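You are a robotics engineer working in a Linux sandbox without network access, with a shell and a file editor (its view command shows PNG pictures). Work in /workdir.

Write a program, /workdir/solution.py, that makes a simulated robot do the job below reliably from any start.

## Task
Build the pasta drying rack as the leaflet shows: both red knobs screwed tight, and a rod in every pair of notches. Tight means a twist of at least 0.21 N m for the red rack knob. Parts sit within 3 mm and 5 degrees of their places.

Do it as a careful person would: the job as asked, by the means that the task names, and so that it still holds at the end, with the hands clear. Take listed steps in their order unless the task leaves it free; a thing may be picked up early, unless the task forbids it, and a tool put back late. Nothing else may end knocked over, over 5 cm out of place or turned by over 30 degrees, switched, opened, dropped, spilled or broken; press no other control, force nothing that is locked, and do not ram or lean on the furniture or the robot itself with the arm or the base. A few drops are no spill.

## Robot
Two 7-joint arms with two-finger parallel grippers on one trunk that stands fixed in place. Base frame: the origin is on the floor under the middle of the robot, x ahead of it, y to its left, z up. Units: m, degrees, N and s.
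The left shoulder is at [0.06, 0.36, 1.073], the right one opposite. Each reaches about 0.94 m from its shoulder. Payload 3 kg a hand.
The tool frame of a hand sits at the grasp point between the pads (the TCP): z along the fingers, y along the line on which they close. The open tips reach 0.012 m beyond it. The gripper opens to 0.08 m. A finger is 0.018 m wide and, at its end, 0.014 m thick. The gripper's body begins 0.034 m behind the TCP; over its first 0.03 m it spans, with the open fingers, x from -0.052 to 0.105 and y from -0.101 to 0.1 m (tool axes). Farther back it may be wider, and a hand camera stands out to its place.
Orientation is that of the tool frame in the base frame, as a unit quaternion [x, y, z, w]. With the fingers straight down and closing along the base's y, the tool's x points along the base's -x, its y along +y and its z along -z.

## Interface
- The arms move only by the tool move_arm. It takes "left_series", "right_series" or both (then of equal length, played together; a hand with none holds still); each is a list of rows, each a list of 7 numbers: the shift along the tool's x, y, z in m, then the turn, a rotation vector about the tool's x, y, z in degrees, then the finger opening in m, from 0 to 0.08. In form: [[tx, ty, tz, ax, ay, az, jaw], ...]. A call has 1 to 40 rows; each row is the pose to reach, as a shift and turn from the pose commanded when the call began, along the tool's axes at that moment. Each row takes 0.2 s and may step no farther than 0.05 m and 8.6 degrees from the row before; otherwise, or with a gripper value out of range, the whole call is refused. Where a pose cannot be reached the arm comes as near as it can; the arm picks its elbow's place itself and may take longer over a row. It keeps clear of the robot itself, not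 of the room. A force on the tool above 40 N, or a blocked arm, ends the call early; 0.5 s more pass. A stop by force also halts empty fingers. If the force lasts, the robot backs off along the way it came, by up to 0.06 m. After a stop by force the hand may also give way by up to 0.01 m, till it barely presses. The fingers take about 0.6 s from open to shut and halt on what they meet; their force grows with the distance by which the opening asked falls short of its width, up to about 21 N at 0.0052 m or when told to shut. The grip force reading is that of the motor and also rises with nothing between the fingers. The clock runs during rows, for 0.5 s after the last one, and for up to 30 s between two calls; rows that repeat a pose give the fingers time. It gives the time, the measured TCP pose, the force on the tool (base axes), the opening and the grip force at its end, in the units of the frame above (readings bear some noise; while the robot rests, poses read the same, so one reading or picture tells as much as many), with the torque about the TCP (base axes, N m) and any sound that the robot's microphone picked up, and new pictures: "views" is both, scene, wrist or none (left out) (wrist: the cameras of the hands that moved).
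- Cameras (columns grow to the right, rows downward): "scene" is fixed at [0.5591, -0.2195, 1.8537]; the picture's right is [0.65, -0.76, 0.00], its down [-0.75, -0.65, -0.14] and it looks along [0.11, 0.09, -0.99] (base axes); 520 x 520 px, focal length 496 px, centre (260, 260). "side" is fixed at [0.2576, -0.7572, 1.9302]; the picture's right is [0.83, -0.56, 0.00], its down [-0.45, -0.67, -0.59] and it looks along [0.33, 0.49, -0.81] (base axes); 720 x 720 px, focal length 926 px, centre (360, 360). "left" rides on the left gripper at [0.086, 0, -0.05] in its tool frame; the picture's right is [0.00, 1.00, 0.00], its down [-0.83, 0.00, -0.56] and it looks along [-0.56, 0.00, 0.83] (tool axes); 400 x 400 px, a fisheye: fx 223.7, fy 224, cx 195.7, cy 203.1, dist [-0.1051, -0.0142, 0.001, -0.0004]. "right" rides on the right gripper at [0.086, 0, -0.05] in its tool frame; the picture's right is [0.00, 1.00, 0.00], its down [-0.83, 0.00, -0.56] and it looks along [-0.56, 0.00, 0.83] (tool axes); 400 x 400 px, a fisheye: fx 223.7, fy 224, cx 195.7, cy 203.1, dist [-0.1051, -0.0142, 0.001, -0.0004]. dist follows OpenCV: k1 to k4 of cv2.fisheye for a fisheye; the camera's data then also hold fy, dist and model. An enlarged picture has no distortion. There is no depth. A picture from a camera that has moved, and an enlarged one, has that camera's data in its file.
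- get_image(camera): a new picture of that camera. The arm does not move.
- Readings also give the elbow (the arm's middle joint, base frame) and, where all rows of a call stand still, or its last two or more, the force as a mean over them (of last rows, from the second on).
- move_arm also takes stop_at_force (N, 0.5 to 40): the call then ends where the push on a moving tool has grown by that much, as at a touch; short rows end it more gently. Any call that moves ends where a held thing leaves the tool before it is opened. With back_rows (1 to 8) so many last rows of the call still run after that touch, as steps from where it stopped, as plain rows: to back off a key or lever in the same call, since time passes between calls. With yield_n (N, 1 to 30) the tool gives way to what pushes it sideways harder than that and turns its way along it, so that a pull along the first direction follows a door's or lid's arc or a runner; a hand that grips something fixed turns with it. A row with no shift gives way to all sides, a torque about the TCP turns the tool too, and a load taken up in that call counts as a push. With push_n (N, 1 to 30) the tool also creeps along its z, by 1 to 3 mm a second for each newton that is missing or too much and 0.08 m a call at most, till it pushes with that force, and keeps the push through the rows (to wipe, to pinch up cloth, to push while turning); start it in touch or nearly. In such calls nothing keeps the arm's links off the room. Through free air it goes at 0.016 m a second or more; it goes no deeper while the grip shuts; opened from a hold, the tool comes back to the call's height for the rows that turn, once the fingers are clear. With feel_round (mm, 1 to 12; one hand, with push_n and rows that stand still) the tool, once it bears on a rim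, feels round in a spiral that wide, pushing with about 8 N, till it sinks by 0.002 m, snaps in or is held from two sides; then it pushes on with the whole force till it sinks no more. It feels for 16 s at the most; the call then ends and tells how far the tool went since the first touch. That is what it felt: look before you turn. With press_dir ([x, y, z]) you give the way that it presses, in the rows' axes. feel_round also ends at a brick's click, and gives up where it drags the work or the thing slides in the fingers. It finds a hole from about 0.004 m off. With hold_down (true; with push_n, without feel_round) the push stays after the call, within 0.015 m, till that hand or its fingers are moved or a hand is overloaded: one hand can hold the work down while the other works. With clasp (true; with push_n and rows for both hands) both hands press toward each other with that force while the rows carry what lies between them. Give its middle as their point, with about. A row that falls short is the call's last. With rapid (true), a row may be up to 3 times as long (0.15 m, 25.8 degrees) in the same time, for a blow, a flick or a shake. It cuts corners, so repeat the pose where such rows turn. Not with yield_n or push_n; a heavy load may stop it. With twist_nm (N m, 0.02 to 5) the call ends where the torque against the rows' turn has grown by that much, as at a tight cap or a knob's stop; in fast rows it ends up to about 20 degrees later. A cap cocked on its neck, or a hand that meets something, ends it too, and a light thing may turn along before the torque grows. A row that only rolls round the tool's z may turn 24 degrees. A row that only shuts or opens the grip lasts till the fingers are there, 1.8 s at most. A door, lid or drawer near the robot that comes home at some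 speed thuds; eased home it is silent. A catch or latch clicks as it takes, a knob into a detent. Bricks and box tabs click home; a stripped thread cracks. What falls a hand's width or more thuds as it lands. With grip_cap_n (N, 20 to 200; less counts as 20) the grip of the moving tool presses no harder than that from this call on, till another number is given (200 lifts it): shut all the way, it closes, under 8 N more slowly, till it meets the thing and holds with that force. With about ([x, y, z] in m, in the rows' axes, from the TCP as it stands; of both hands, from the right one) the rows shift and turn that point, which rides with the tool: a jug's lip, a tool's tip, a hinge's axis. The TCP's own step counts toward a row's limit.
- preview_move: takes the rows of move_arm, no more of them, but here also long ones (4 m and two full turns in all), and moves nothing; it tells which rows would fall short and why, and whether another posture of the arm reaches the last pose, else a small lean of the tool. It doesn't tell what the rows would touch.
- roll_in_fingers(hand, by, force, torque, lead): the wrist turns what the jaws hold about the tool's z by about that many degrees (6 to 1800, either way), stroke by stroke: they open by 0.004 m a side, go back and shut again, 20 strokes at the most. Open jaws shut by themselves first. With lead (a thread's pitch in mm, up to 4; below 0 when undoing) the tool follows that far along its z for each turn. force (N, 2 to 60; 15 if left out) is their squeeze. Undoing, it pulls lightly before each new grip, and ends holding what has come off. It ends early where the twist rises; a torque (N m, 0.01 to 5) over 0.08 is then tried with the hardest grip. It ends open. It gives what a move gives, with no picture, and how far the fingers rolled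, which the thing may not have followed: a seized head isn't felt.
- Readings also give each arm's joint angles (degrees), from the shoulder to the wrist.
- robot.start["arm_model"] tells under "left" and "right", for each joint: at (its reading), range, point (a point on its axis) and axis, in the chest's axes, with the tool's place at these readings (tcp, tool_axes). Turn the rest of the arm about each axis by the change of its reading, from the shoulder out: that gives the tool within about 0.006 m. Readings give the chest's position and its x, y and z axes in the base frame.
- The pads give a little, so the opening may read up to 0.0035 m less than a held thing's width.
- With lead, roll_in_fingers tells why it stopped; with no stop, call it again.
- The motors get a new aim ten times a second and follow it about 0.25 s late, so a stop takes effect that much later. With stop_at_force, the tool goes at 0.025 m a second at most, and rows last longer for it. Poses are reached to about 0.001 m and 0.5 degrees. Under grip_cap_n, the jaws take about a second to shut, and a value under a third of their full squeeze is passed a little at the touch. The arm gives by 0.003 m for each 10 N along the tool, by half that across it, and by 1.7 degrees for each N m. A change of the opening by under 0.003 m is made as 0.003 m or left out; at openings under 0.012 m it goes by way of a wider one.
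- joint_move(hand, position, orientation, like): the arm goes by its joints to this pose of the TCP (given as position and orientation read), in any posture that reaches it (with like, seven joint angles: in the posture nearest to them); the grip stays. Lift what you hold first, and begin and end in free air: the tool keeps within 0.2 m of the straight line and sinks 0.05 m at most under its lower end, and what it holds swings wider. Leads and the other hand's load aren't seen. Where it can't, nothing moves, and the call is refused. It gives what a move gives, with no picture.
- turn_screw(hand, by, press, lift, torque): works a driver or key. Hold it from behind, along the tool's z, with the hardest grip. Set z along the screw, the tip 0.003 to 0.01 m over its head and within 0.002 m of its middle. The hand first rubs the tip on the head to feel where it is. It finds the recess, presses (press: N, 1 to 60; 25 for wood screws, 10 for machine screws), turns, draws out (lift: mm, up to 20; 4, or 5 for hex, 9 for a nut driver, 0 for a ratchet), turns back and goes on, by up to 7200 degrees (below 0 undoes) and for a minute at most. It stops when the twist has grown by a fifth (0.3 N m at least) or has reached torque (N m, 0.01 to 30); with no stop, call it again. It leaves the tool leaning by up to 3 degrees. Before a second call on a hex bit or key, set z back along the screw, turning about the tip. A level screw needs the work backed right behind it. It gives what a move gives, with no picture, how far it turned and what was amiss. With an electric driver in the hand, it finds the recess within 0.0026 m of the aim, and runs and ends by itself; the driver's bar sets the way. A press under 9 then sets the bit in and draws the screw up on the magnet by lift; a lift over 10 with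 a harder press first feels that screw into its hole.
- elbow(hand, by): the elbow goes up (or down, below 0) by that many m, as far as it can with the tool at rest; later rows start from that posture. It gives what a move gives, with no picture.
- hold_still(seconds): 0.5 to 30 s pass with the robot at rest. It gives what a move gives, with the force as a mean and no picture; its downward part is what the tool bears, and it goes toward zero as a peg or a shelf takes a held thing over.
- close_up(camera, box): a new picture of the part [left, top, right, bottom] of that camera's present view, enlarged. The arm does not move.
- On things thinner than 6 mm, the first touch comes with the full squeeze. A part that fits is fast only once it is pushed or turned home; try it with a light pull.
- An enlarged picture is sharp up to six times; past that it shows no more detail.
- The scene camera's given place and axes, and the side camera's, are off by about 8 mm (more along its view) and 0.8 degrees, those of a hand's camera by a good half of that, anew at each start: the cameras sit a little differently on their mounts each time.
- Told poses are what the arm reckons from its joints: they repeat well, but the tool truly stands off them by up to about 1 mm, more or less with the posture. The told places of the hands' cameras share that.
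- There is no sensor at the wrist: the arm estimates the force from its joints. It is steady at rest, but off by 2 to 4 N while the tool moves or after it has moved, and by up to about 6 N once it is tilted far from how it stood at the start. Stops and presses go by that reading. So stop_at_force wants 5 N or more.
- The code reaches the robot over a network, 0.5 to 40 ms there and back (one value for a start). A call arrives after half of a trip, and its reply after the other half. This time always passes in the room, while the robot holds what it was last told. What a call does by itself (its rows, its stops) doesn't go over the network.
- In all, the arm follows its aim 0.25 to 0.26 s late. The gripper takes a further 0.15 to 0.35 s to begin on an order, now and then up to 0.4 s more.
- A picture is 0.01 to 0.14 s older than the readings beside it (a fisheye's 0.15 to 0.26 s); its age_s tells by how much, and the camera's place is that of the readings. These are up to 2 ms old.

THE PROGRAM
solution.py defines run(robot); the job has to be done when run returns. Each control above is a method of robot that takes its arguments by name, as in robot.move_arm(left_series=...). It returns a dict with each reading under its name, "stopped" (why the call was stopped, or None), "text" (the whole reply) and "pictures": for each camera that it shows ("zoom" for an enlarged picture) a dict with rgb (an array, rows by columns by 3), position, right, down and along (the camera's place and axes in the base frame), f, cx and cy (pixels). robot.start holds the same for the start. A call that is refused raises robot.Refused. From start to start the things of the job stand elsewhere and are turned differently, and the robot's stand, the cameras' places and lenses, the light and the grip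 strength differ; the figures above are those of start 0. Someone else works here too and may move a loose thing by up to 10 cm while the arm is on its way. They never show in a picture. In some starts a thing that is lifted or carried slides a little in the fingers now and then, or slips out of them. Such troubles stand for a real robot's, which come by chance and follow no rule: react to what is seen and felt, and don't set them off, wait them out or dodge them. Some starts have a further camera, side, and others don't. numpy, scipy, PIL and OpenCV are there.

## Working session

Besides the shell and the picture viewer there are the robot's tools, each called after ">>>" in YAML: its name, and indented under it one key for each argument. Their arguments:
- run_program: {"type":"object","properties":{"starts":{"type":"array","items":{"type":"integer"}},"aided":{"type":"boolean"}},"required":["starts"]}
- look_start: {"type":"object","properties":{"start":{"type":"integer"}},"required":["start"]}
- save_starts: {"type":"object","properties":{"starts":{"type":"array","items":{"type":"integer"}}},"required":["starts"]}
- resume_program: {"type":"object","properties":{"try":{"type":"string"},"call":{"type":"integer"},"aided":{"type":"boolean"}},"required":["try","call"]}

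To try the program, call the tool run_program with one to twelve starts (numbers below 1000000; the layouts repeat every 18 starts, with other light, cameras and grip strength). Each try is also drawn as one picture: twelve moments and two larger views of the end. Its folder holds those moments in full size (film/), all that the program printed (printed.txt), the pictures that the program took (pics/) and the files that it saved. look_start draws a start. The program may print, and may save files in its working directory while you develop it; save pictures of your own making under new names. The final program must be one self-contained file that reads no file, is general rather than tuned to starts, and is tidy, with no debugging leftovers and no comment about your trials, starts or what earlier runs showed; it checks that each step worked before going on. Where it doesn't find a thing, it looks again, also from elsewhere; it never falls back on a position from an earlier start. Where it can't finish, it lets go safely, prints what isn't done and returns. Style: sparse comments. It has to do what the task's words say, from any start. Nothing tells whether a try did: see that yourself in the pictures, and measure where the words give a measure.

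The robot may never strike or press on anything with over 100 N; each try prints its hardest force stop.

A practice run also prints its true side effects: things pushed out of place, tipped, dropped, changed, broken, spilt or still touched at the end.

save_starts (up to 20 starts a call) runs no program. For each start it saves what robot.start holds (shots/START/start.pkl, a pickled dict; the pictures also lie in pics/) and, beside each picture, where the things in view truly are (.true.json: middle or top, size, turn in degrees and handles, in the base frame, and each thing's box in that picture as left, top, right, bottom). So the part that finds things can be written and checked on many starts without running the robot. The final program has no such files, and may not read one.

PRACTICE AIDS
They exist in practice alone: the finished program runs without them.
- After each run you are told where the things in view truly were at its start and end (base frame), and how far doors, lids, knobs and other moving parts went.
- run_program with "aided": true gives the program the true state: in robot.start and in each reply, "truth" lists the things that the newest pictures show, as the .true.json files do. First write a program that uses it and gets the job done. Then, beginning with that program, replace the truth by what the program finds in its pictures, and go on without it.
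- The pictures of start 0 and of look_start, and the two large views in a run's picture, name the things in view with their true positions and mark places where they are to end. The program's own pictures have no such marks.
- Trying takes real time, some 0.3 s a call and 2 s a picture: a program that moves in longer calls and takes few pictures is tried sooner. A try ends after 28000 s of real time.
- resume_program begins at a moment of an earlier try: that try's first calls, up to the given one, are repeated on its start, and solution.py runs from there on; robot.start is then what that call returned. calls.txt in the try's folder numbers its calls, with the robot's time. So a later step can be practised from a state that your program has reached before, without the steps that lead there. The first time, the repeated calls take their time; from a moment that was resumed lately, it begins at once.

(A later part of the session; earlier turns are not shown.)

```bash
cd /workdir; cat src/e_plan*
```

```text
# ---------------------------------------------------------------- planning

HOVER = 0.07
OPENING = {UPRIGHT: 0.036, RAIL: 0.036, KNOB: 0.039, ROD: 0.015}
FITTINGS = {UPRIGHT: [turn(z=spin) for spin in range(0, 360, 90)],
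            RAIL: [turn(z=spin) for spin in (0, 180)],
            KNOB: [turn(z=spin) for spin in range(0, 360, 15)],
            ROD: [turn(x=flip) @ turn(z=spin) for flip in (0, 180) for spin in np.arange(0, 360, 7.5)]}


def holds(part, middle_only=False):
    """Ways to take a part, as (effort, tool pose)."""
    if part.shape is UPRIGHT:
        for spin, lean in itertools.product(range(0, 360, 90), (20, 10, 30, 0, 45)):
            hand = hand_pose((-0.006 * (lean > 40), 0, 0.146), 0, lean)
            yield abs(lean - 20) / 20, squared(part).pose @ turn(z=spin) @ hand
        spots = [] if middle_only or part.standing else [0, -0.03, 0.03, -0.055, 0.055]
        for spin, lean, along, rise in itertools.product((0, 180), (0, -15, -30, -42), spots, (0.004, 0.009, 0.014)):
            yield abs(lean) / 25 + 25 * abs(along) + 100 * rise, level(part) @ hand_pose((along, 0, rise), spin, lean)
    elif part.shape is RAIL:
        frame = level(part)
        top = apply(inverse(frame), part.corners)[:, 2].max()
        spots = [0.0] if middle_only else [0.0, -0.043, 0.043, -0.095, 0.095]
        for spin, lean, along, rise in itertools.product((0, 180), (8, 0, -12, -25, -38), spots, (-0.001, 0.002, 0.005)):
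            yield (abs(lean - 8) / 25 + 25 * abs(along) + 200 * (rise + 0.001),
                   frame @ hand_pose((along, 0, top + rise), spin, lean))
    elif part.shape is ROD:
        for spin, lean, along, roll in itertools.product((0, 180), (0, -12), (-0.03, 0, 0.035), np.arange(-3, 4) * 7.5):
            yield (abs(lean) / 15 + 20 * (along + 0.03) + abs(roll) / 40,
                   level(part) @ turn(z=spin) @ turn(x=roll) @ hand_pose((along, 0, 0.005), 0, lean))
    else:
        lying = 45 < part.tilt < 135
        yaws = heading(part.pose[:3, 2]) + np.arange(0, 360, 90) if lying else np.arange(0, 360, 15)
        leans = [0] if middle_only else [0, 25, -25, -47]
        for yaw, lean, height in itertools.product(yaws, leans, (0.017, 0.021, 0.025, 0.03)):
            point = [*apply(part.pose, (0, 0, 0.013))[:2], part.lowest + height + 0.0005 * bool(lean)]
            hold = hand_pose(point, yaw, lean)
            if height < 0.03 or abs(hold[:3, 1] @ part.pose[:3, 2]) > 0.9 and not lean:
                yield abs(lean) / 100 + 200 * (height - 0.017), hold


def landing(knob):
    """The effort still to come when a knob is let go in this attitude."""
    return knob.tilt / 50 if knob.tilt < 25 else 3 if 75 < knob.tilt < 112 else 6 if knob.tilt > 170 else np.inf


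class Bench:
    """The robot and what it knows about the table."""

    def __init__(self, robot):
        self.robot, self.readings = robot, robot.start
        self.arms = self.left, self.right = Arm(self, "left"), Arm(self, "right")
        self.table = self.base = self.board = self.tray = self.ground = self.brink = None
        self.loose, self.filled, self.snags, self.awkward, self.doubt = [], [], [], [], 0

    def call(self, name, **arguments):
        try:
            reply = getattr(self.robot, name)(**arguments)
        except self.robot.Refused as refusal:
            raise Setback(f"{name} was refused: {refusal}") from None
        if "left_position" in reply:
            self.readings = reply
        return reply

    @property
    def slabs(self):
        return [slab for slab in (self.base, self.board, self.tray) if slab]

    @property
    def rack(self):
        return [place.on(self.base) for place in self.filled]

    def things(self, *without):
        return [thing for thing in self.slabs + self.rack + self.loose if thing not in without]

    def floor(self, x, y):
        """The height of what a thing at (x, y) would lie on."""
        return max((slab.pose[2, 3] for slab in self.slabs if slab.range_of(x, y) < 0), default=self.table)

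    def laid(self, part, *without):
        """A level part as it would come to rest on what lies under it: a bar leans if that is uneven."""
        frame = shift(*part.middle) if part.shape is KNOB else level(part)
        half = apply(inverse(frame), part.corners).max(axis=0) - 0.004 * (part.shape is KNOB)
        under = [apply(inverse(frame) @ thing.pose, thing.shape.cover) for thing in self.things(*without) if not thing.standing]
        under = np.vstack(under + [[(end * half[0], 0, self.table - part.middle[2]) for end in (-1, 1)]])
        under = under[(np.abs(under[:, :2]) <= half[:2]).all(axis=1) & (under[:, 2] < 0.045)]
        pitches = np.zeros(1) if part.shape is KNOB else np.arange(-30, 30.1, 0.5)
        heights = (under[:, 2] + np.outer(np.tan(np.radians(pitches)), under[:, 0])).max(axis=1)
        rise = heights.min() + part.middle[2] - part.lowest
        return Part(part.shape, frame @ shift(z=rise) @ turn(y=pitches[heights.argmin()]) @ inverse(frame) @ part.pose)

    def screens(self, part):
        """What may hide a part; the slabs are sunk a little, to spare the edges that lie on them."""
        sunk = [Part(slab.shape, shift(z=-0.002) @ slab.pose) for slab in self.slabs if slab.shape is not part.shape]
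        return sunk + [thing for thing in self.rack + self.loose
                       if thing.shape is not part.shape or np.linalg.norm(thing.middle - part.middle) > 0.012]

    def room(self, points, things, radii=0.0):
        """The least distance of points from the table and from things, up to 0.025 m."""
        low, high = points.min(axis=0) - np.max(radii) - 0.025, points.max(axis=0) + np.max(radii) + 0.025
        near = [thing for thing in things if (thing.low < high).all() and (thing.high > low).all()]
        gaps = [points[:, 2] - (self.table or 0.0)] + [thing.distance(points, radii + 0.025) for thing in near]
        return min(0.025, (np.min(gaps, axis=0) - radii).min())

    def strain(self, arm, tool, opening, things, between=None):
        """How cramped it is to work at this pose and leave it again; between is the part between the fingers."""
        if slant(tool) > 49 or not arm.reaches(tool, 0.01):
            return np.inf
        poses = [tool, tool @ shift(z=-HOVER / 3), tool @ shift(z=-HOVER), shift(z=0.04) @ tool]
        slack, cost = min(map(arm.slack, poses)), 0.0
        if slack < 0.004:
            return np.inf
        fingers = 2 * len(FINGER_POINTS)
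        for pose in poses:
            body = arm.body(pose, opening)
            tips, hand = self.room(body[:fingers], things), self.room(body[fingers:], things, BODY_RADII[fingers:])
            own = self.room(body[fingers:], [between], BODY_RADII[fingers:]) if between else np.inf
            if tips < 0 or min(hand, own) < 0.002:
                return np.inf
            cost = max(cost, 3 * max(0, 1 - tips / 0.004) ** 2 + 3 * max(0, 1 - min(hand, own + 0.01) / 0.015) ** 2)
        return cost + 2 * max(0, 1 - slack / 0.025) ** 2 + (arm.winding(tool) / 180) ** 4 + self.doubt * RANDOM.random()

    def choose(self, part, options, goals, arms, things=None):
        """The easiest (arm, tool pose at the part, pose to bring it to), or None.

        goals(arm, grasp) lists (effort, pose of the part) by rising effort.
        """
        things, opening = self.things(part) if things is None else things, OPENING[part.shape]
        picks = [(effort + 3 * rank + self.strain(arm, hold, opening, things, part), arm, hold)
                 for effort, hold in options for rank, arm in enumerate(arms)
                 if not any(apart(hold, snag) < 0.015 and abs(hold[:3, 1] @ snag[:3, 1]) > 0.95 for snag in self.snags)]
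        best, choice, known = np.inf, None, {}
        for cost, arm, hold in sorted(picks, key=lambda pick: pick[0]):
            if cost >= best:
                break
            grasp = inverse(hold) @ squared(part).pose
            for effort, pose in goals(arm, grasp):
                if cost + effort >= best:
                    break
                tool = pose @ inverse(grasp)
                key = arm.side, (tool.round(3) + 0.0).tobytes()
                if key not in known:
                    known[key] = self.strain(arm, tool, opening, things, Part(part.shape, pose))
                if cost + effort + known[key] < best:
                    best, choice = cost + effort + known[key], (arm, hold, pose)
        return choice

    def usual(self, shape):
        return self.right if shape is ROD else self.left

    def arms_for(self, part):
        return sorted(self.arms, key=lambda arm: np.linalg.norm(part.middle - arm.shoulder))

    def ease(self, part, things):
        """The effort to take a part in the way that mounting needs."""
        return min(effort + self.strain(self.usual(part.shape), hold, OPENING[part.shape], things, part)
                   for effort, hold in holds(part, middle_only=True))

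    def blockers(self, parts):
        """Loose things without which one of these parts could be taken."""
        for part in parts:
            if self.ease(part, self.things(part)) == np.inf:
                yield from [other for other in self.loose if other is not part and other.gap([part]) < 0.15
                            and self.ease(part, self.things(part, other)) < np.inf]

    def plan_mounting(self, part, place):
        seat = place.on(self.base).pose
        drops = (0.001, 0.003, 0.005) if part.shape is ROD else (0.0,)

        def goals(arm, grasp):
            poses = [(slant(seat @ fitting @ inverse(grasp)), seat @ fitting) for fitting in FITTINGS[part.shape]]
            return sorted((((tilt / 45) ** 2 + 200 * drop, shift(z=drop) @ pose) for tilt, pose in poses for drop in drops
                           if tilt < 49), key=lambda goal: goal[0])

        return self.choose(part, holds(part, middle_only=True), goals, self.arms_for(part))

    def plan_tip(self, rail, things):
        """The arm, the fingers' way and where a rail that lies on its side will be once it is tipped over, or None."""
        height = 2 * RAIL.high[1]
        pivot = flat(*rail.middle[:2], self.table, heading(rail.pose[:3, 2])) @ shift(x=-RAIL_Z / 2)
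        fallen, rolled = (resting(RAIL, rail.pose, *apply(pivot, (-way, 0, 0))[:2], self.table)
                          for way in (height / 2, height))
        if (rail.lowest > self.table + 0.005 or read_plan(self.ground, rolled.middle[None])[0] < 0.025
                or rolled.gap(things) < 0.006):
            return None
        edge = [apply(turn(y=-angle), (RAIL_Z, 0, height)) + (0.009, 0, 0.006) for angle in range(0, 65, 5)]
        ways = [[pivot @ hand_pose(point, yaw) for point in [edge[0] + (0.007, 0, 0), *edge]] for yaw in (0, 180)]
        options = [(max(self.strain(arm, pose, 0.016, things, rail) for pose in (poses[0], poses[-1])), arm, poses)
                   for arm in self.arms for poses in ways]
        strain, arm, poses = min(options, key=lambda option: option[0])
        return (arm, poses, fallen.pose) if strain < np.inf else None

    def plan_slide(self, part):
        """The arm, its pose on a part's top and the step that gives the part more room or brings it nearer; or None."""
        things, floor = self.things(part), self.floor(*part.middle[:2])
        beside = [thing for thing in things if thing.high[2] > part.lowest + 0.003]
        shoulder, frame = self.arms_for(part)[0].shoulder, shift(*part.middle) if part.shape is KNOB else level(part)
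        top = apply(inverse(frame) @ part.pose, part.shape.points)[:, 2].max()

        def merit(step):
            way = [Part(part.shape, shift(*share * step) @ part.pose) for share in (0, 0.33, 0.67, 1)]
            gaps, far = [one.gap(beside) for one in way], np.linalg.norm((way[-1].middle - shoulder)[:2]) - 0.74
            inside = read_plan(self.brink, way[-1].corners).min()
            if self.floor(*(part.middle + 1.3 * step)[:2]) != floor or min(gaps) < min(0.003, gaps[0] - 0.001) or inside < 0:
                return -1
            return min(gaps[-1], 0.035) - max(far, 0) + 0.5 * min(inside, 0.05) - 0.05 * np.linalg.norm(step)

        step = max(np.vstack([ring(length, 0) for length in (0.015, 0.03, 0.06)]), key=merit)
        if part.standing or part.middle[2] > floor + 0.04 or merit(step) < merit(0 * step) + 0.004:
            return None
        options, spots = [], (0,) if part.shape is KNOB else (0, -0.06, 0.06)
        for arm, along, spin, lean in itertools.product(self.arms, spots, range(0, 360, 30), (0, -8, 8, -16, -28, -40)):
            tips = hand_pose(apply(frame, (along, 0, top)), heading(level(part)[:3, 0]) + spin, lean)
            tool = tips @ shift(-0.009 * np.sign(lean), 0, -0.012)
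            strain = max(self.strain(arm, pose, 0, things, part) for pose in (tool, shift(*step) @ tool))
            options.append((strain + abs(lean) / 8 + 50 * abs(along) + 0.5 * bool(spin % 90), arm, tool))
        effort, arm, tool = min(options, key=lambda option: option[0])
        return (arm, tool, step) if effort < np.inf else None

    def handy(self, part, things):
        """Whether a part would lie clear of things, and so that the next step can be done with it."""
        if (read_plan(self.ground, apply(part.pose, part.shape.cover)).min() < 0.015
                or part.gap(things) < (0.035 if part.shape is RAIL else 0.02)
                or any(apart(part.pose, pose) < 0.03 and part.pose[:3, 2] @ pose[:3, 2] > 0.9 for pose in self.awkward)):
            return False
        if part.shape is RAIL and 40 < part.tilt < 135:
            return bool(self.plan_tip(part, things))
        return part.shape in (KNOB, ROD) or self.ease(part, things) < 3.5

    def free_spots(self, arm, part, things):
        """Bare spots on the table as (effort, x, y), well away from the rack and handy for the part's usual arm."""
        spots = GRID[::12, ::12][self.ground[::12, ::12] > 0.035]
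        points = np.c_[spots, np.full(len(spots), self.table + 0.008)]
        free = np.min([thing.distance(points) for thing in things] + [read_plan(self.ground, points)], axis=0)
        ranges = [np.linalg.norm(spots - one.shoulder[:2], axis=1) for one in (arm, self.usual(part.shape))]
        effort = (25 * (0.075 - free).clip(0) + 10 * (np.abs(ranges[1] - 0.67) - 0.04).clip(0)
                  + 5 * (0.35 - np.linalg.norm(spots - self.base.middle[:2], axis=1)).clip(0))
        order = [i for i in np.argsort(effort) if free[i] > 0.035 and ranges[0][i] < 0.8]
        return [(effort[i], *spots[i]) for i in order[:30]]

    def set_downs(self, arm, held, grasp, spots, things, known):
        """Ways to set a part down on one of these spots, as (effort, pose) by rising effort; a knob may be turned over."""
        shape, tool, attitudes = held.shape, held.pose @ inverse(grasp), []
        for change in (0, -25, 25, -47, 47, -72, 72) if shape is KNOB else (0,):
            hand = tool @ turn(y=change) if shape is KNOB else evened(tool @ grasp) @ tool
            part = Part(shape, hand @ grasp)
            effort = landing(part) if shape is KNOB else 0
            if slant(hand) < 49 and effort < np.inf:
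                sunk = part.lowest - arm.body(hand, OPENING[shape])[:, 2].min()
                for pose in (turn(z=yaw) @ part.pose for yaw in range(0, 360, 20)):
                    facing_away = 1 + pose[0, 2] if shape in (KNOB, UPRIGHT) and part.tilt > 45 else 0
                    attitudes.append((effort + facing_away, pose, max(0, sunk + 0.002)))
        for (effort, attitude, rise), (extra, x, y) in sorted(itertools.product(attitudes, spots),
                                                              key=lambda pair: pair[0][0] + pair[1][0]):
            key = x, y, (attitude[:3, :3].round(2) + 0.0).tobytes()
            if key not in known:
                part = resting(shape, attitude, x, y, self.table)
                known[key] = part if self.handy(part, things) else None
            if known[key] and arm.reaches(known[key].pose @ inverse(grasp), 0.02):
                yield effort + extra, shift(z=rise) @ known[key].pose

    def plan_set_down(self, part):
        things = self.things(part) + [place.on(self.base) for place in PLACES if place not in self.filled]
        spots, known = {arm: self.free_spots(arm, part, things) for arm in self.arms}, {}

        def goals(arm, grasp):
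            return self.set_downs(arm, squared(part), grasp, spots[arm], things, known)

        return self.choose(part, holds(part), goals, self.arms_for(part))

    def plan_roll(self, rail):
        """Like choose, for resting an upturned rail so far over a slab's edge that it rolls off onto its side."""
        ledges = []
        for slab, side, along in itertools.product((self.base, self.board), range(4), (0, -0.04, 0.04)):
            edge = slab.pose @ turn(z=90 * side) @ shift(slab.shape.high[side % 2], along)
            above, below = (Part(RAIL, edge @ flat(x, 0, z, 90)) for x, z in [(0, 0), (0.035, slab.shape.low[2])])
            others = self.things(rail, slab)
            free = min(read_plan(self.ground, below.corners).min() - 0.01, below.gap(others), 0.06)
            if min(free, above.gap(others)) > 0.015:
                poses = [edge @ turn(y=24) @ flat(0.004, 0, RAIL_Z, yaw) @ turn(x=180) for yaw in (90, -90)]
                ledges += [(abs(along) + 30 * (0.06 - free), pose) for pose in poses]
        ledges.sort(key=lambda ledge: ledge[0])
        return self.choose(rail, holds(rail), lambda arm, grasp: ledges, self.arms_for(rail))

    def plan_tow(self):
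        """The arm, the upright that it grips, its pose there and the base's poses on the way; or None."""
        planner, base, others = TowPlanner(self), self.base.pose, self.slabs[1:] + self.loose
        bare = [place for place in self.filled if place.shape is UPRIGHT and place.beside(RAIL) not in self.filled]
        tows = sorted((tow for place in bare for tow in planner.ways(place)), key=lambda tow: tow[0])
        for _, place, run, first, length, last in tows[:120]:
            upright = place.on(self.base)
            things = [thing for thing in self.things() if apart(thing.pose, upright.pose) > 0.001]
            steps = [base @ turn(z=first * one) @ shift(*run * length * two) @ turn(z=last * three)
                     for share in np.linspace(0.25, 3, 12) for one, two, three in [(share - np.arange(3)).clip(0, 1)]]
            # Only a pull along the fingers' closing line does not tip the base.
            options = [(effort + rank + self.strain(arm, hold, OPENING[UPRIGHT], things, upright), arm, hold)
                       for effort, hold in holds(upright) if abs(hold[:3, 1] @ base[:3, :3] @ run) > 0.9
                       for rank, arm in enumerate(self.arms)]
            for strain, arm, hold in sorted(options, key=lambda option: option[0]):
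                tools = [hold] + [step @ inverse(base) @ hold for step in steps]
                if (strain < 6 and np.abs(np.diff([arm.winding(tool) for tool in tools])).max() < 90
                        and all(self.strain(arm, tool, OPENING[UPRIGHT], others) < 4.5 for tool in tools[::-1])):
                    return arm, upright, hold, steps
        return None

    def headroom(self, arm, tool, things, sway=0.0):
        """The room round the hand and its load, which may swing in the fingers by sway radians."""
        room = self.room(arm.body(tool, arm.opening or arm.gap), things, BODY_RADII)
        if arm.load:
            points = apply(arm.grasp, arm.load.cover)
            room = min(room, self.room(apply(tool, points), things, sway * np.linalg.norm(points, axis=1)))
        return room

    def ways(self, arm, start, goal):
        """Lists of poses from start to goal, the most direct first."""
        low = min(start[2, 3], goal[2, 3])
        detours = itertools.product(np.arange(0, 0.43, 0.035), (0, 0.08, 0.2), (0, 0.06, -0.06))
        for rise, inward, sideways in sorted(detours, key=lambda detour: np.abs(detour) @ (1, 1, 4)):
            one, other = (shift(y=sideways * (pose[2, 3] == low)) @ pose for pose in (start, goal))
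            first, last = (shift(z=max(0, low + rise - pose[2, 3])) @ pose for pose in (one, other))
            vias = [arm.drawn_in(first), arm.drawn_in(first, inward), arm.drawn_in(last, inward), arm.drawn_in(last)]
            poses = [start, one, *vias, other, goal] if rise or inward or sideways else [start, goal]
            yield [pose for before, pose in itertools.pairwise(poses) if not np.allclose(before, pose)] or [goal]

    def over_table(self, poses):
        inside = read_plan(self.brink, np.array(poses)[:, :3, 3])
        return inside.min() > min(0.07, inside[0], inside[-1]) - 0.01

    def route(self, arm, goal):
        """Poses that lead to goal over or round whatever is in the way; a load stays over the table if it can."""
        start, things = arm.tool, self.things()
        for margin, anywhere in (0.02, False), (0.008, False), (0.008, True), (0.003, True):
            ends = [(pose, self.headroom(arm, pose, things, 7 * margin) - 0.002) for pose in (start, goal)]

            def passable(row):
                wanted = min(margin, *(room + 0.15 * np.hypot(*(row - pose)[:2, 3]) for pose, room in ends))
                return (arm.slack(row) > min(0.003, arm.slack(start))
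                        and self.headroom(arm, row, things, 7 * margin) > wanted)

            for poses in self.ways(arm, start, goal):
                if anywhere or not arm.load or self.over_table([start, *poses]):
                    rows = arm.path([start, *poses], 0.015, 6)
                    if all(passable(rows[i]) for i in RANDOM.permutation(len(rows))):
                        return poses
        raise Setback(f"no clear way for the {arm.side} hand")

    def travel(self, arm, goal):
        """Goes to goal, with the other hand parked."""
        for other in self.arms:
            if other is not arm and apart(other.tool, other.home) > 0.02:
                other.move(*self.route(other, other.home), step=0.04)
        if abs(arm.reading("joint angles")[2]) > 50 and not arm.load:
            arm.move(*self.route(arm, arm.home), step=0.04)
            arm.unwind()
        arm.move(*self.route(arm, goal), step=0.04)

    def viewpoint(self, arm, part, distance, leans=(0, -17, -34), earlier=()):
        """A tool pose from which the camera has a good view of a part, unlike the earlier views."""
        things, now = self.things(part), arm.coordinates(arm.tool)
        points = apply(part.pose, part.shape.points[::max(1, len(part.shape.points) // 40)])
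        best, choice = np.inf, None
        for more, (rank, lean), yaw in itertools.product((0, 0.07, 0.14), enumerate(leans), range(0, 360, 30)):
            tool = arm.vantage(part.middle, distance + more, yaw, lean)
            cost = 0.4 * rank + 10 * more + abs(arm.coordinates(tool)[6] - now[6]) / 250 + self.doubt * RANDOM.random()
            eye = (tool @ arm.mount)[:3, 3]
            for view in earlier:
                swing = np.cross(unit(view.eye - part.middle), unit(eye - part.middle))
                swing = np.linalg.norm(swing) if part.shape is KNOB else abs(swing @ level(part)[:3, 0])
                cost += 8 * max(0, 0.55 - swing)
            if cost < best and arm.reaches(tool, 0.015) and self.headroom(arm, tool, self.things()) > 0.022:
                cost += 6 * np.any([thing.hides(eye, points) for thing in things], axis=0).mean()
                if cost < best:
                    best, choice = cost, tool
        if choice is None:
            raise OutOfSight(f"no view of the {part.shape.name}")
        return choice


class TowPlanner:
    """Finds a turn, a straight run and another turn that bring the base to where both hands can work on it.

    Points and directions on the table are complex numbers.
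    """

    TURNS, RUNS = 7.5 * np.arange(13), 0.0125 * np.arange(15)
    RIM = np.array([complex(x, y) for x, y, _ in skin((-0.118, -0.068, 0), (0.118, 0.068, 0), 0.025)
                    if abs(x) > 0.11 or abs(y) > 0.06])

    def __init__(self, bench):
        self.left, self.right = (complex(*arm.shoulder[:2]) for arm in bench.arms)
        self.bench, self.middle, self.way = bench, complex(*bench.base.pose[:2, 3]), complex(*bench.base.pose[:2, 0])
        self.lacking = self.shortfall(self.middle, self.way)

    def least(self, plan, middle, way):
        """The least value of a plan of the table under the base's rim."""
        cells = (np.expand_dims(middle, -1) + np.expand_dims(way, -1) * self.RIM - complex(*GRID[0, 0])) / CELL
        return plan[np.rint(cells.real).astype(int).clip(0, plan.shape[0] - 1),
                    np.rint(cells.imag).astype(int).clip(0, plan.shape[1] - 1)].min(axis=-1)

    def shortfall(self, middle, way, spare=0.0):
        """By how much holes or rods lie out of reach, or the base stands over the table's edge."""
        total = np.maximum(0, spare - 0.008 - self.least(self.bench.brink, middle, way))
        for side in (-1, 1):
            rod = middle + side * NOTCH_X[-1] * 1j * way - self.right
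            total += np.maximum(0, abs(middle + side * HOLE_X * way - self.left) - 0.78 + spare)
            total += np.maximum(0, abs(rod) - 0.8 - 0.095 * abs((rod / way).imag) / abs(rod) + spare)
        return total

    def ways(self, place):
        """Useful tows by the upright at a place, as (score, place, direction of the run, turn, run, turn)."""
        points = GRID.reshape(-1, 2)
        free = np.min([thing.distance(np.c_[points, np.full(len(points), thing.middle[2])], 0.12)
                       for thing in self.bench.slabs[1:] + self.bench.loose], axis=0).reshape(GRID.shape[:2])
        hole = place.offset[0, 3]
        for run, one, other in itertools.product((1, -1, 1j, -1j), (1, -1), (1, -1)):
            first, length, last = np.meshgrid(one * self.TURNS, self.RUNS, other * self.TURNS, indexing="ij")
            middle = self.middle + self.way * np.exp(1j * np.radians(first)) * run * length
            way = self.way * np.exp(1j * np.radians(first + last))
            gap, edge = self.least(free, middle, way), self.least(self.bench.brink, middle, way)
            reach = -np.minimum(abs(middle + hole * way - self.left), abs(middle + hole * way - self.right))
            safe = np.all([value > min(wanted, value[0, 0, 0] - 0.002)
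                           for value, wanted in [(gap, 0.015), (edge, -0.025), (reach, -0.8)]], axis=0)
            for stage in safe[:, 0, 0], safe[:, :, 0], safe:
                np.logical_and.accumulate(stage, axis=-1, out=stage)
            effort = (abs(first) + abs(last)) / 90 + length * (5 if run == np.sign(hole) else 12)
            score = (effort + 300 * self.shortfall(middle, way, 0.008) + 25 * self.shortfall(middle, way, 0.03)
                     + 25 * (0.06 - gap).clip(0))
            useful = safe & (self.shortfall(middle, way) <= 0.8 * self.lacking)
            for at in sorted(zip(*np.nonzero(useful)), key=score.__getitem__)[:25]:
                yield score[at], place, np.array([run.real, run.imag, 0]), first[at], length[at], last[at]
```

```bash
cd /workdir; grep -n "^==\|PRINT\|STOPPED" runs/048_start48/log.txt | head -40; cat dev/drops.py; python dev/drops.py | tail -50
```

```text
3:== let_go call 2 real 1 []
4:== review call 2 real 1 []
132:   STOPPED: stopped in row 7 (right hand): the force on the tool changed by as much as was asked; the commanded pose now lies on the row's line, as far along as the tool got
245:== advance call 71 real 174 []
246:== set_aside call 71 real 174 ['knob[0.7262 0.2413 0.7516]']
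267:== advance call 87 real 215 []
268:== set_aside call 87 real 215 ['knob[0.5989 0.3113 0.7517]']
283:   STOPPED: stopped in row 5 (left hand): the held thing left the tool; the commanded pose is now the measured one
284:== SETBACK in set_aside stopped in row 5 (left hand): the held thing left the tool; the commanded pose is now the measured one
285:== SETBACK in advance stopped in row 5 (left hand): the held thing left the tool; the commanded pose is now the measured one
286:PRINT setback: stopped in row 5 (left hand): the held thing left the tool; the commanded pose is now the measured one
287:== let_go call 98 real 232 []
290:== review call 100 real 235 []
317:== inspect_rack call 123 real 262 []
594:== advance call 144 real 318 []
595:== set_aside call 144 real 318 ['knob[0.6524 0.6237 0.7529]']
617:== advance call 161 real 351 []
618:== mount call 161 real 351 ['place1']
648:== advance call 186 real 384 []
649:== tow call 186 real 384 []
669:== advance call 203 real 414 []
670:== mount call 203 real 414 ['place0']
697:   STOPPED: stopped in row 4 (left hand): the force on the tool changed by as much as was asked; the commanded pose now lies on the row's line, as far along as the tool got
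707:== advance call 233 real 452 []
708:== mount call 233 real 452 ['place2']
738:== advance call 258 real 499 []
739:== mount call 258 real 499 ['place3']
771:== advance call 285 real 547 []
772:== mount call 285 real 547 ['place4']
799:   STOPPED: stopped in row 2 (left hand): the force on the tool changed by as much as was asked; the commanded pose now lies on the row's line, as far along as the tool got
800:== screw call 305 real 583 ['place4']
843:   STOPPED: stopped in row 31 (left hand): the torque grew by the amount asked; the commanded pose is now the measured one
856:== advance call 356 real 821 []
857:== mount call 356 real 821 ['place5']
858:== SETBACK in advance one knob was not found
859:PRINT setback: one knob was not found
860:== let_go call 356 real 821 []
863:== review call 358 real 823 []
890:== inspect_rack call 381 real 850 []
983:== advance call 387 real 869 []
import re,glob,pickle,sys,numpy as np
K={'knob':'knob','rod':'drying rod','rail':'rail','upright':'upright'}
for f in sorted(glob.glob('/workdir/runs/0[3-9]*/log.txt')):
    if len(sys.argv)>1 and f.split('/')[3]<sys.argv[1]: continue
    L=open(f).read().split('\n'); ev=[]; kind=None; pos=None; prev=None
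    for i,l in enumerate(L):
        m=re.match(r'   FIT (\w+) .* confirm',l)
        if m: kind=m[1]
        m=re.match(r'(\d+) t\d+ move .*?\[([-\d. ]+)\] yaw',l)
        if m: prev,pos=pos,(int(m[1]),np.array(m[2].split(),float))
        if kind and l.startswith('PRINT') and ('left the tool' in l or 'STRESS' in l): ev.append((kind,pos,'S' if 'STRESS' in l else 'R'))
    if not ev: continue
    try: V=pickle.load(open(f.replace('.txt','.pkl'),'rb'))
    except Exception: continue
    for kind,(c,p),w in ev:
        num=lambda e:int(e['tag'].split()[0].split('/')[1])
        get=lambda E:{tuple(t['centre']):t for e in E for t in e['truth'] or [] if K[kind] in t['name']}
        before=get([e for e in V if num(e)<c]); after=get([e for e in V if num(e)>c][:7])
        new=[(k,t['tilt']) for k,t in after.items() if all(np.linalg.norm(np.subtract(k,b))>.003 for b in before)]
        print(f.split('/')[3],c,w,kind,p.round(2),[(np.round(k,2).tolist(),t,'d=%.2f'%np.hypot(*(k-p)[:2])) for k,t in new])
037_start15 634 R rod [ 0.77 -0.24  1.01] [([0.77, -0.17, 0.76], 81, 'd=0.06')]
037_start8 130 R upright [0.79 0.26 0.96] [([0.77, 0.37, 0.78], 101, 'd=0.11')]
039_start1 85 R knob [0.67 0.32 0.79] [([0.63, 0.32, 0.75], 90, 'd=0.04')]
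039_start1 259 R upright [0.72 0.21 0.98] [([0.89, 0.21, 0.75], 90, 'd=0.17')]
039_start9 594 R rod [ 0.82 -0.37  0.93] [([0.82, -0.37, 0.76], 88, 'd=0.01')]
041_start21 703 R rod [ 0.83 -0.19  0.98] [([0.87, -0.16, 0.76], 92, 'd=0.05')]
042_start24 140 S knob [0.65 0.67 0.79] [([0.64, 0.68, 0.75], 180, 'd=0.01')]
042_start24 217 S knob [0.64 0.68 0.79] [([0.56, 0.71, 0.75], 90, 'd=0.08')]
042_start24 303 S upright [0.73 0.23 0.98] [([0.68, 0.26, 0.75], 90, 'd=0.06')]
042_start24 415 S upright [0.82 0.32 0.98] [([0.87, 0.25, 0.77], 87, 'd=0.09')]
042_start31 76 S knob [0.82 0.29 1.  ] []
042_start31 179 S upright [0.71 0.13 0.96] [([0.7, 0.14, 0.86], 7, 'd=0.01')]
042_start31 340 S upright [0.71 0.13 0.96] [([0.71, 0.14, 0.87], 5, 'd=0.01'), ([0.69, 0.12, 0.86], 9, 'd=0.02')]
042_start32 121 S upright [0.76 0.05 0.96] [([0.83, 0.2, 0.77], 90, 'd=0.16')]
042_start32 213 R upright [0.63 0.5  0.79] []
042_start32 285 R upright [0.66 0.4  0.94] [([0.7, 0.43, 0.75], 90, 'd=0.05')]
042_start32 371 S rail [0.7  0.56 0.81] [([0.71, 0.51, 0.75], 0, 'd=0.05')]
042_start32 436 S upright [0.7  0.26 0.95] [([0.74, 0.33, 0.78], 78, 'd=0.08')]
042_start32 536 S rail [0.52 0.43 0.81] [([0.6, 0.48, 0.75], 0, 'd=0.10')]
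042_start32 773 S rod [ 0.67 -0.19  0.83] [([0.78, -0.11, 0.75], 87, 'd=0.14')]
042_start32 873 S rod [ 0.81 -0.16  1.01] [([0.78, -0.17, 0.75], 86, 'd=0.03'), ([0.87, 0.09, 0.93], 90, 'd=0.25')]
042_start32 937 R rod [ 0.76 -0.15  0.79] [([0.79, -0.17, 0.76], 86, 'd=0.03')]
042_start32 1019 S rod [ 0.72 -0.4   0.98] []
042_start35 81 S upright [0.67 0.18 0.98] [([0.73, 0.18, 0.78], 90, 'd=0.06')]
042_start35 205 S upright [0.69 0.18 0.98] [([0.75, 0.28, 0.77], 90, 'd=0.12'), ([0.76, 0.22, 0.77], 79, 'd=0.08')]
042_start35 461 S rail [0.47 0.34 0.83] [([0.54, 0.21, 0.01], 0, 'd=0.15')]
047_start41 107 R rail [0.72 0.26 0.95] [([0.72, 0.24, 0.75], 90, 'd=0.02')]
048_start44 577 R rod [ 0.78 -0.31  1.01] [([0.73, -0.38, 0.76], 85, 'd=0.09')]
048_start48 98 R knob [0.6  0.4  0.83] [([0.51, -0.03, 0.01], 90, 'd=0.45')]
048_start54 78 R knob [0.75 0.15 0.93] [([0.73, 0.15, 0.75], 90, 'd=0.02')]
048_start54 188 R knob [0.65 0.58 0.8 ] [([0.66, 0.57, 0.75], 90, 'd=0.01')]
048_start54 678 R knob [0.73 0.06 0.95] [([0.73, 0.07, 0.95], 0, 'd=0.00')]
```

```bash
cd /workdir; cat src/f_look*
```

```text
# ---------------------------------------------------------------- keeping track of the parts

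SWEEP_X, SWEEP_Z = 0.73, 1.13
SWEEP_Y = {"right": (-0.55, -0.35, -0.15), "left": (0.02, 0.22, 0.42, 0.62)}
LYING = (0.0035, 0.0035, 0.0007, 0.5, 0.5, 2.5)
LEANING = (0.005, 0.005, 0.008, 4, 4, 3)
SURE = {UPRIGHT: 0.6, RAIL: 0.64, KNOB: 0.8, ROD: 0.72}


def attitudes(shape, yaw):
    """The ways in which a part can lie."""
    if shape is KNOB:
        return [turn(), turn(x=180)] + [turn(z=spin) @ turn(y=90) for spin in range(0, 360, 30)]
    if shape is RAIL:
        return [turn(z=yaw) @ turn(x=roll) for roll in (0, 90, -90, 180)]
    return [turn(z=yaw + spin) @ turn(y=90) for spin in ((0,) if shape is ROD else (0, 180))]


def clashes(part, others):
    """Whether a part would lie inside one of the others."""
    core = apply(part.pose, part.shape.middle + np.outer(np.linspace(-0.4, 0.4, 25), np.where(
        part.shape.high - part.shape.low > 0.1, part.shape.high - part.shape.low, 0)))
    return any((other.distance(core) < 0).mean() > 0.2 for other in others)


class Lookout(Bench):
    def __init__(self, robot):
        super().__init__(robot)
        self.calibrated, self.phantoms, self.rails, self.clutter = False, [], None, 0.0

    def sweep(self):
        """Wide views of the whole table from above, as (arm, view); each sweep looks from other points."""
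        views = []
        for arm in self.right, self.left:
            arm.opening = 0.08
            for y in SWEEP_Y[arm.side]:
                eye = (SWEEP_X, y, SWEEP_Z) + min(1, self.doubt) * RANDOM.uniform((-0.03, -0.04, 0), (0.03, 0.04, 0.02))
                self.travel(arm, arm.vantage(eye, 0, arm.bearing(eye) - 172 * arm.sign, -34))
                arm.rest()
                views.append((arm, arm.look()))
        return views

    def find_slab(self, survey, shape, known=None, screens=(), rise=0.0005):
        if known:
            seen, backed = best_fit([known], survey.views, (0.002, 0.002, rise, 0, 0, 1), screens=screens)
            if backed > 0.6:
                return seen
        z, (length, width, _) = survey.table - shape.low[2], shape.high - shape.low
        slides = np.vstack([np.zeros(3), ring(0.022, 0, 4)]) if shape is BOARD else np.zeros((1, 3))
        changes = [flat(*slide, spin) for spin in ((0,) if shape is BASE else (0, 90)) for slide in slides]
        others = [other for other in self.slabs if shape is not BASE and other.shape is not shape]
        groups = [[known]] if known else []
        groups += [[Part(shape, flat(x, y, z, yaw) @ change) for change in changes]
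                   for x, y, yaw in survey.bars(shape.colour, z, length, width, 4)
                   if all(other.range_of(x, y) > 0.05 for other in others)][:3]
        fits = [best_fit(group, survey.views, (0.006, 0.006, rise, 0, 0, 3), screens=screens, enough=0.8) for group in groups]
        slab, backed = max(fits, key=lambda found: found[1] * (0.5 + survey.likeness(found[0])), default=(None, 0))
        if backed < 0.35:
            raise Setback(f"the {shape.name} was not found")
        return Part(shape, slab.pose @ turn(z=180)) if known and slab.pose[:3, 0] @ known.pose[:3, 0] < 0 else slab

    def views_round_base(self, arm):
        middle, views = self.base.pose[:3, 3], []
        for yaw, lean in (-180, -36), (-90, 0), (0, 10):
            tool = arm.vantage(middle, 0.36, arm.bearing(middle) + arm.sign * yaw, lean)
            tool[2, 3] = max(tool[2, 3], middle[2] + 0.24)
            self.travel(arm, arm.drawn_in(tool))
            arm.rest()
            views.append(arm.look(self.base.corners, 12))
        return views

    def calibrate(self, arm, views, sweep, rise):
        """Finds how the hand's camera truly sits."""
        mount, pose, worst = solve_mount(self.base, views, [view for one, view in sweep if one is arm], arm.mount, rise)
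        if worst > 0.002:
            raise Setback("the views of the base do not agree")
        arm.mount, self.base, self.table = mount, Part(BASE, pose), pose[2, 3] + BASE.low[2]

    def feel_height(self):
        """Touches the base's top, and corrects all heights by what is felt."""
        spots = [apply(self.base.pose, (x, y, 0.012)) for x in (-0.05, 0, 0.05) for y in (-0.03, 0.03)]
        things = self.things(self.base)
        options = [(self.strain(arm, hand_pose(spot, yaw), 0.012, things), arm, hand_pose(spot, yaw))
                   for arm in self.arms for spot in spots for yaw in range(0, 360, 45)]
        strain, arm, tool = min(options, key=lambda option: option[0])
        if strain == np.inf:
            return
        arm.opening = 0.012
        self.travel(arm, shift(z=0.02) @ tool)
        arm.move(shift(z=0.008) @ tool)
        touched = arm.move(shift(z=-0.008) @ tool, step=0.002, stop_at_force=6)
        error = arm.tool[2, 3] - tool[2, 3]
        arm.move(shift(z=0.04) @ tool)
        if not touched or abs(error) > 0.007:
            raise Setback("the base is not where it was seen")
        self.table += error
        for thing in self.slabs + self.loose:
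            thing.put(shift(z=error) @ thing.pose)

    def review(self):
        """Looks over the whole table and finds every part anew."""
        hints, sweep = self.loose, self.sweep()
        views, sights = [view for _, view in sweep], {}
        if not self.calibrated:
            self.base = self.find_slab(Survey(views, table_height(views) - 0.01), BASE, rise=0.012)
            for arm in self.right, self.left:
                sights[arm] = self.views_round_base(arm)
                self.calibrate(arm, sights[arm], sweep, 0.01)
            for arm, view in sweep:
                view.camera = view.tool @ arm.mount
        survey = Survey(views, self.table)
        self.base = self.find_slab(survey, BASE, self.base, self.rack)
        self.tray = self.find_slab(survey, TRAY, self.tray, hints)
        self.board = self.find_slab(survey, BOARD, self.board, hints)
        self.brink = survey.brink(self.slabs)
        if self.calibrated:
            view, strays = self.inspect_rack()
            survey, hints = Survey([*views, view], self.table, self.clutter), hints + strays
        self.loose = []
        unclear = self.find_parts(survey.without(self.rack), hints, LYING)
        self.ground = survey.without(self.rack).ground(self.things(), self.brink)
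        if not self.calibrated:
            self.clutter = survey.without(self.things()).patches()
            self.feel_height()
            for arm in self.arms:
                self.calibrate(arm, sights[arm], sweep, 0)
            self.calibrated = True
        for number in range(4):
            for part in unclear:
                self.examine(part)
            unclear = self.find_parts(survey.without(self.rack + self.loose), hints, LEANING) if number < 3 else []

    def missing(self, shape):
        return sum(place.shape is shape for place in PLACES) - sum(thing.shape is shape for thing in self.things())

    def ways_to_lie(self, shape, x, y, yaw, floor, *without):
        flats = [resting(shape, attitude, x, y, floor) for attitude in attitudes(shape, yaw)]
        leaning = [self.laid(part, *without) for part in flats]
        return flats + [one for one, part in zip(leaning, flats) if apart(one.pose, part.pose) > 0.002]

    def guesses(self, shape, survey, thorough):
        """Groups of poses in which a part of this shape may be, the likeliest group first."""
        if shape is UPRIGHT:
            for flip, (x, y) in itertools.product((0, 180), BOARD_HOLES):
                yield [Part(shape, self.board.pose @ turn(z=flip) @ shift(x, y, 0.0075))]
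            holes = [self.board.pose @ shift(x, y) for x, y in BOARD_HOLES]
            holes += [place.on(self.base).pose for place in PLACES[:2] if place not in self.filled]
            for hole in holes:
                yield [Part(shape, hole @ turn(*lean) @ shift(z=0.009)) for lean in ring(10, 0, 8)]
            for x, y, _ in survey.posts(4):
                yield [resting(shape, turn(z=yaw), x, y, self.floor(x, y)) for yaw in (0, 30, 60)]
        length, width, height = {UPRIGHT: (0.17, 0.022, 0.025), RAIL: (0.244, 0.026, 0.028),
                                 KNOB: (0.024, 0.024, 0.025), ROD: (0.233, 0.01, 0.02)}[shape]
        for x, y, yaw in survey.bars(shape.colour, self.table + height, length, width, self.missing(shape) + 5):
            floor = self.floor(x, y) + (0.0085 if shape is ROD and self.floor(x, y) == self.tray.pose[2, 3] else 0)
            group = self.ways_to_lie(shape, x, y, yaw, floor)
            yield (group if thorough else group[:len(attitudes(shape, yaw))])[::3 if shape is KNOB else 1]
        if shape.colour == "wood" and thorough:
            spots = survey.bars("raised wood", self.base.pose[2, 3] + 0.7 * width, length, width, 12)
            for x, y, yaw in [spot for spot in spots if self.base.range_of(*spot[:2]) < 0.1][:3]:
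                yield self.ways_to_lie(shape, x, y, yaw, self.floor(x, y))
        if shape is ROD and thorough and self.filled:
            z = self.base.pose[2, 3] + RAIL_SEAT_Z + RAIL_Z
            for x, y, yaw in survey.bars(shape.colour, z + 0.005, length, width, 8):
                if self.base.range_of(x, y) < 0.06:
                    yield self.ways_to_lie(shape, x, y, yaw, z - 0.006)

    def find_parts(self, survey, hints, spread):
        """Adds the missing parts that the wide views bear out; gives those that need a closer look."""
        return [part for shape in (UPRIGHT, ROD, RAIL, KNOB) if self.missing(shape)
                for part in self.find(shape, survey, [hint for hint in hints if hint.shape is shape], spread)]

    def find(self, shape, survey, hints, spread):
        found, thorough = [], spread is LEANING
        for group in itertools.chain([[hint] for hint in hints], self.guesses(shape, survey, thorough)):
            if sum(worth > 0.65 for worth, _ in found) >= self.missing(shape):
                break
            leaning = 5 < group[0].tilt < 45
            part, backed = best_fit(group, survey.views, LEANING if leaning else spread, screens=self.screens(group[0]))
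            worth = backed * min(1, 0.3 + survey.likeness(part))
            worth *= 0.7 ** sum(other.shape is shape and clashes(part, [other]) for other in self.phantoms)
            worth *= 0.6 if read_plan(self.brink, part.middle[None])[0] < 0.02 else 1
            rivals = [one for one in found if clashes(part, [one[1]])]
            least = 0.25 if thorough else 0.35 if part.standing else 0.48
            if worth > least and not clashes(part, self.things()) and all(worth > other for other, _ in rivals):
                found = [one for one in found if one not in rivals] + [(worth, part)]
        found = sorted(found, key=lambda one: -one[0])[:self.missing(shape)]
        for _, part in found:
            self.loose.append(part)
            if shape is UPRIGHT and self.stored(part):
                flipped = apply(inverse(self.board.pose), part.middle)[1] * BOARD_HOLES[0][1] < 0
                self.board.put(self.board.pose @ turn(z=180 * flipped))
        return [part for worth, part in found if worth < (0.68 if shape is UPRIGHT else 0.55) or thorough
                or not self.stored(part)]

    def stored(self, part):
        """Whether this is an upright that stands in the board, or a rod that lies straight on the tray."""
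        if part.shape is ROD:
            ends = apply(shift(z=-0.016) @ inverse(self.tray.pose) @ part.pose, [(0, 0, -0.1), (0, 0, 0.1)])
            return abs(ends[0, 0] - ends[1, 0]) < 0.006 and (np.abs(np.abs(ends) - (0, 0.1, 0)) < (0.115, 0.012, 0.003)).all()
        return part.shape is UPRIGHT and part.tilt < 4 and self.board.distance(part.corners).min() < -0.004

    def view_of(self, part, distance, leans=(0, -17, -34), arm=None, earlier=()):
        arm = arm or self.arms_for(part)[0]
        arm.opening = 0.08
        self.travel(arm, self.viewpoint(arm, part, distance, leans, earlier))
        arm.rest()
        return arm.look(part.corners, 18)

    def sure(self, shape):
        """The backing that a close view gives to a part that truly is there."""
        return SURE[shape] - 0.03 * min(self.doubt, 3)

    def identify(self, part, views):
        """The way of lying that close views bear out best, and its backing."""
        shape, screens, seen = part.shape, self.screens(part), part
        if part.standing:
            return best_fit([part], views, (0.0035, 0.0035, 0.001, 1.5, 1.5, 2.5), screens=screens)
        spread, frame = ((0.002, 0.002, 0.0007, 2, 2, 10), None) if shape is KNOB else ((0.004, 0.004, 0.004, 6, 3, 2), level)
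        for _ in range(2):
            (x, y, _), yaw = seen.middle, heading(level(seen)[:3, 0])
            guesses = slid(seen) + self.ways_to_lie(shape, x, y, yaw, self.floor(x, y), part)
            seen, backed = best_fit(guesses, views, spread, frame, screens, enough=0.9)
        if shape is KNOB and backed < self.sure(KNOB) and len(views) > 1:
            return best_fit([seen], views, (0.003, 0.003, 0.005, 15, 15, 15), screens=screens)
        return seen, backed

    def examine(self, part):
        """Looks at a loose part from two sides to tell how it lies; forgets it if it is not there."""
        views, knob = [], part.shape is KNOB
        distance, leans = (0.18, (0, -17)) if knob else (0.27, (-17, 0, -34))
        for _ in range(2):
            try:
                views.append(self.view_of(part, distance, leans, earlier=views))
            except OutOfSight:
                return self.forget(part)
            if knob and len(views) == 1:
                part.put(shift(*red_middle(views[0], part.middle) - part.middle) @ part.pose)
            seen, backed = self.identify(part, views)
            part.put(seen.pose)
            if backed < 0.42 or knob and backed > 0.9:
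                break
        if backed < self.sure(part.shape) or clashes(part, self.things(part)):
            self.forget(part)

    def forget(self, part):
        self.loose.remove(part)
        self.phantoms.append(part)

    def confirm(self, arm, part):
        """A last look, from where the hand stands, at a part that it is about to touch."""
        arm.rest()
        points = apply(part.pose, part.shape.cover)
        ranges = np.linalg.norm(points - arm.tool[:3, 3], axis=1)
        view = arm.look(points[ranges < ranges.min() + (0.05 if part.shape is RAIL else 0.15)], 16)
        seen, backed = best_fit([part], [view], LYING, screens=self.screens(part))
        if backed < self.sure(part.shape) or apart(seen.pose, part.pose) > 0.009:
            self.phantoms.append(part)
            raise Setback(f"the {part.shape.name} is not where it was")
        return seen

    def measure_base(self, arm):
        """Finds the base after a tow, in which it lags behind the hand."""
        view = self.view_of(self.base, 0.36, (-34, -17), arm)
        guesses = [Part(BASE, self.base.pose @ turn(z=lag)) for lag in (0, 5, -5)]
        seen, backed = best_fit(guesses, [view], (0.01, 0.01, 0, 0, 0, 5), screens=self.rack + self.loose, enough=0.8)
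        if backed < 0.55:
            raise Setback("the base is not where it was expected")
        self.base = seen

    def rack_view(self, arm):
        """A view of the whole rack from above; it also tells where the base is."""
        top = Part(BASE, self.base.pose @ shift(z=RAIL_SEAT_Z + 0.03))
        arm.opening = 0.08
        self.travel(arm, self.viewpoint(arm, top, 0.27, (-34,)))
        arm.rest()
        view = arm.look()
        seen, backed = fit(self.base, [view], (0.003, 0.003, 0, 0, 0, 1.5), screens=self.rack)
        if backed < 0.45:
            raise Setback("the base is not where it was")
        self.base = seen
        return view

    def sight(self, place, views, spread=(0.003, 0.003, 0.0005, 0.5, 0.5, 2), least=0.55):
        """The part at a place as the views show it, or None."""
        part = place.on(self.base)
        seen, backed = best_fit([part], views, spread, screens=self.screens(part))
        return seen if backed > least else None

    def notches(self, place):
        """The pose of a rod that lies in this place's notches, as the rails were last seen."""
        one, other = (apply(rail.pose, (place.offset[1, 3], 0, ROD_Z)) for rail in self.rails)
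        return flat(*(one + other) / 2, heading(other - one)) @ turn(y=90)

    def in_notches(self, place, views):
        ideal = Part(ROD, self.notches(place))
        seen, backed = best_fit([ideal], views, (0.002, 0.002, 0.0005, 0.3, 0.3, 1), screens=self.screens(ideal))
        ends = apply(inverse(level(ideal)) @ level(seen), [(-HOLE_X, 0, 0), (HOLE_X, 0, 0)])
        return backed > 0.58 and np.abs(ends[:, 1]).max() < 0.0025 and abs(ends[:, 0].mean()) < 0.003

    def inspect_rack(self):
        """Finds out which places are filled; gives the view from above and the parts that sit only near their places."""
        views = [self.rack_view(self.left)]
        views.append(self.view_of(Part(BASE, self.base.pose @ shift(z=0.1)), 0.36, (0, -17), self.left))
        filled, strays, self.rails = [], [], []
        for place in PLACES:
            shape = place.shape
            if any(other not in filled for other in PLACES[:PLACES.index(place)] if other.shape is not shape
                   and (shape is ROD or other.offset[0, 3] == place.offset[0, 3])):
                continue
            if shape is ROD and self.in_notches(place, views):
                filled.append(place)
                continue
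            least = 0.62 if shape is KNOB else 0.4 if shape is UPRIGHT and place in self.filled else 0.55
            seen = self.sight(place, views, (0.003, 0.003, 0.005, 1.5, 1.5, 2), least)
            error = seen and np.abs(seen.middle - place.on(self.base).middle)
            if seen and shape is not ROD and error[:2].max() < 0.01 and error[2] < (0.016 if shape is KNOB else 0.004):
                filled.append(place)
                self.rails += [seen] * (shape is RAIL)
            elif seen:
                strays.append(seen)
        self.filled, self.rails = filled, None
        return views[0], strays
```

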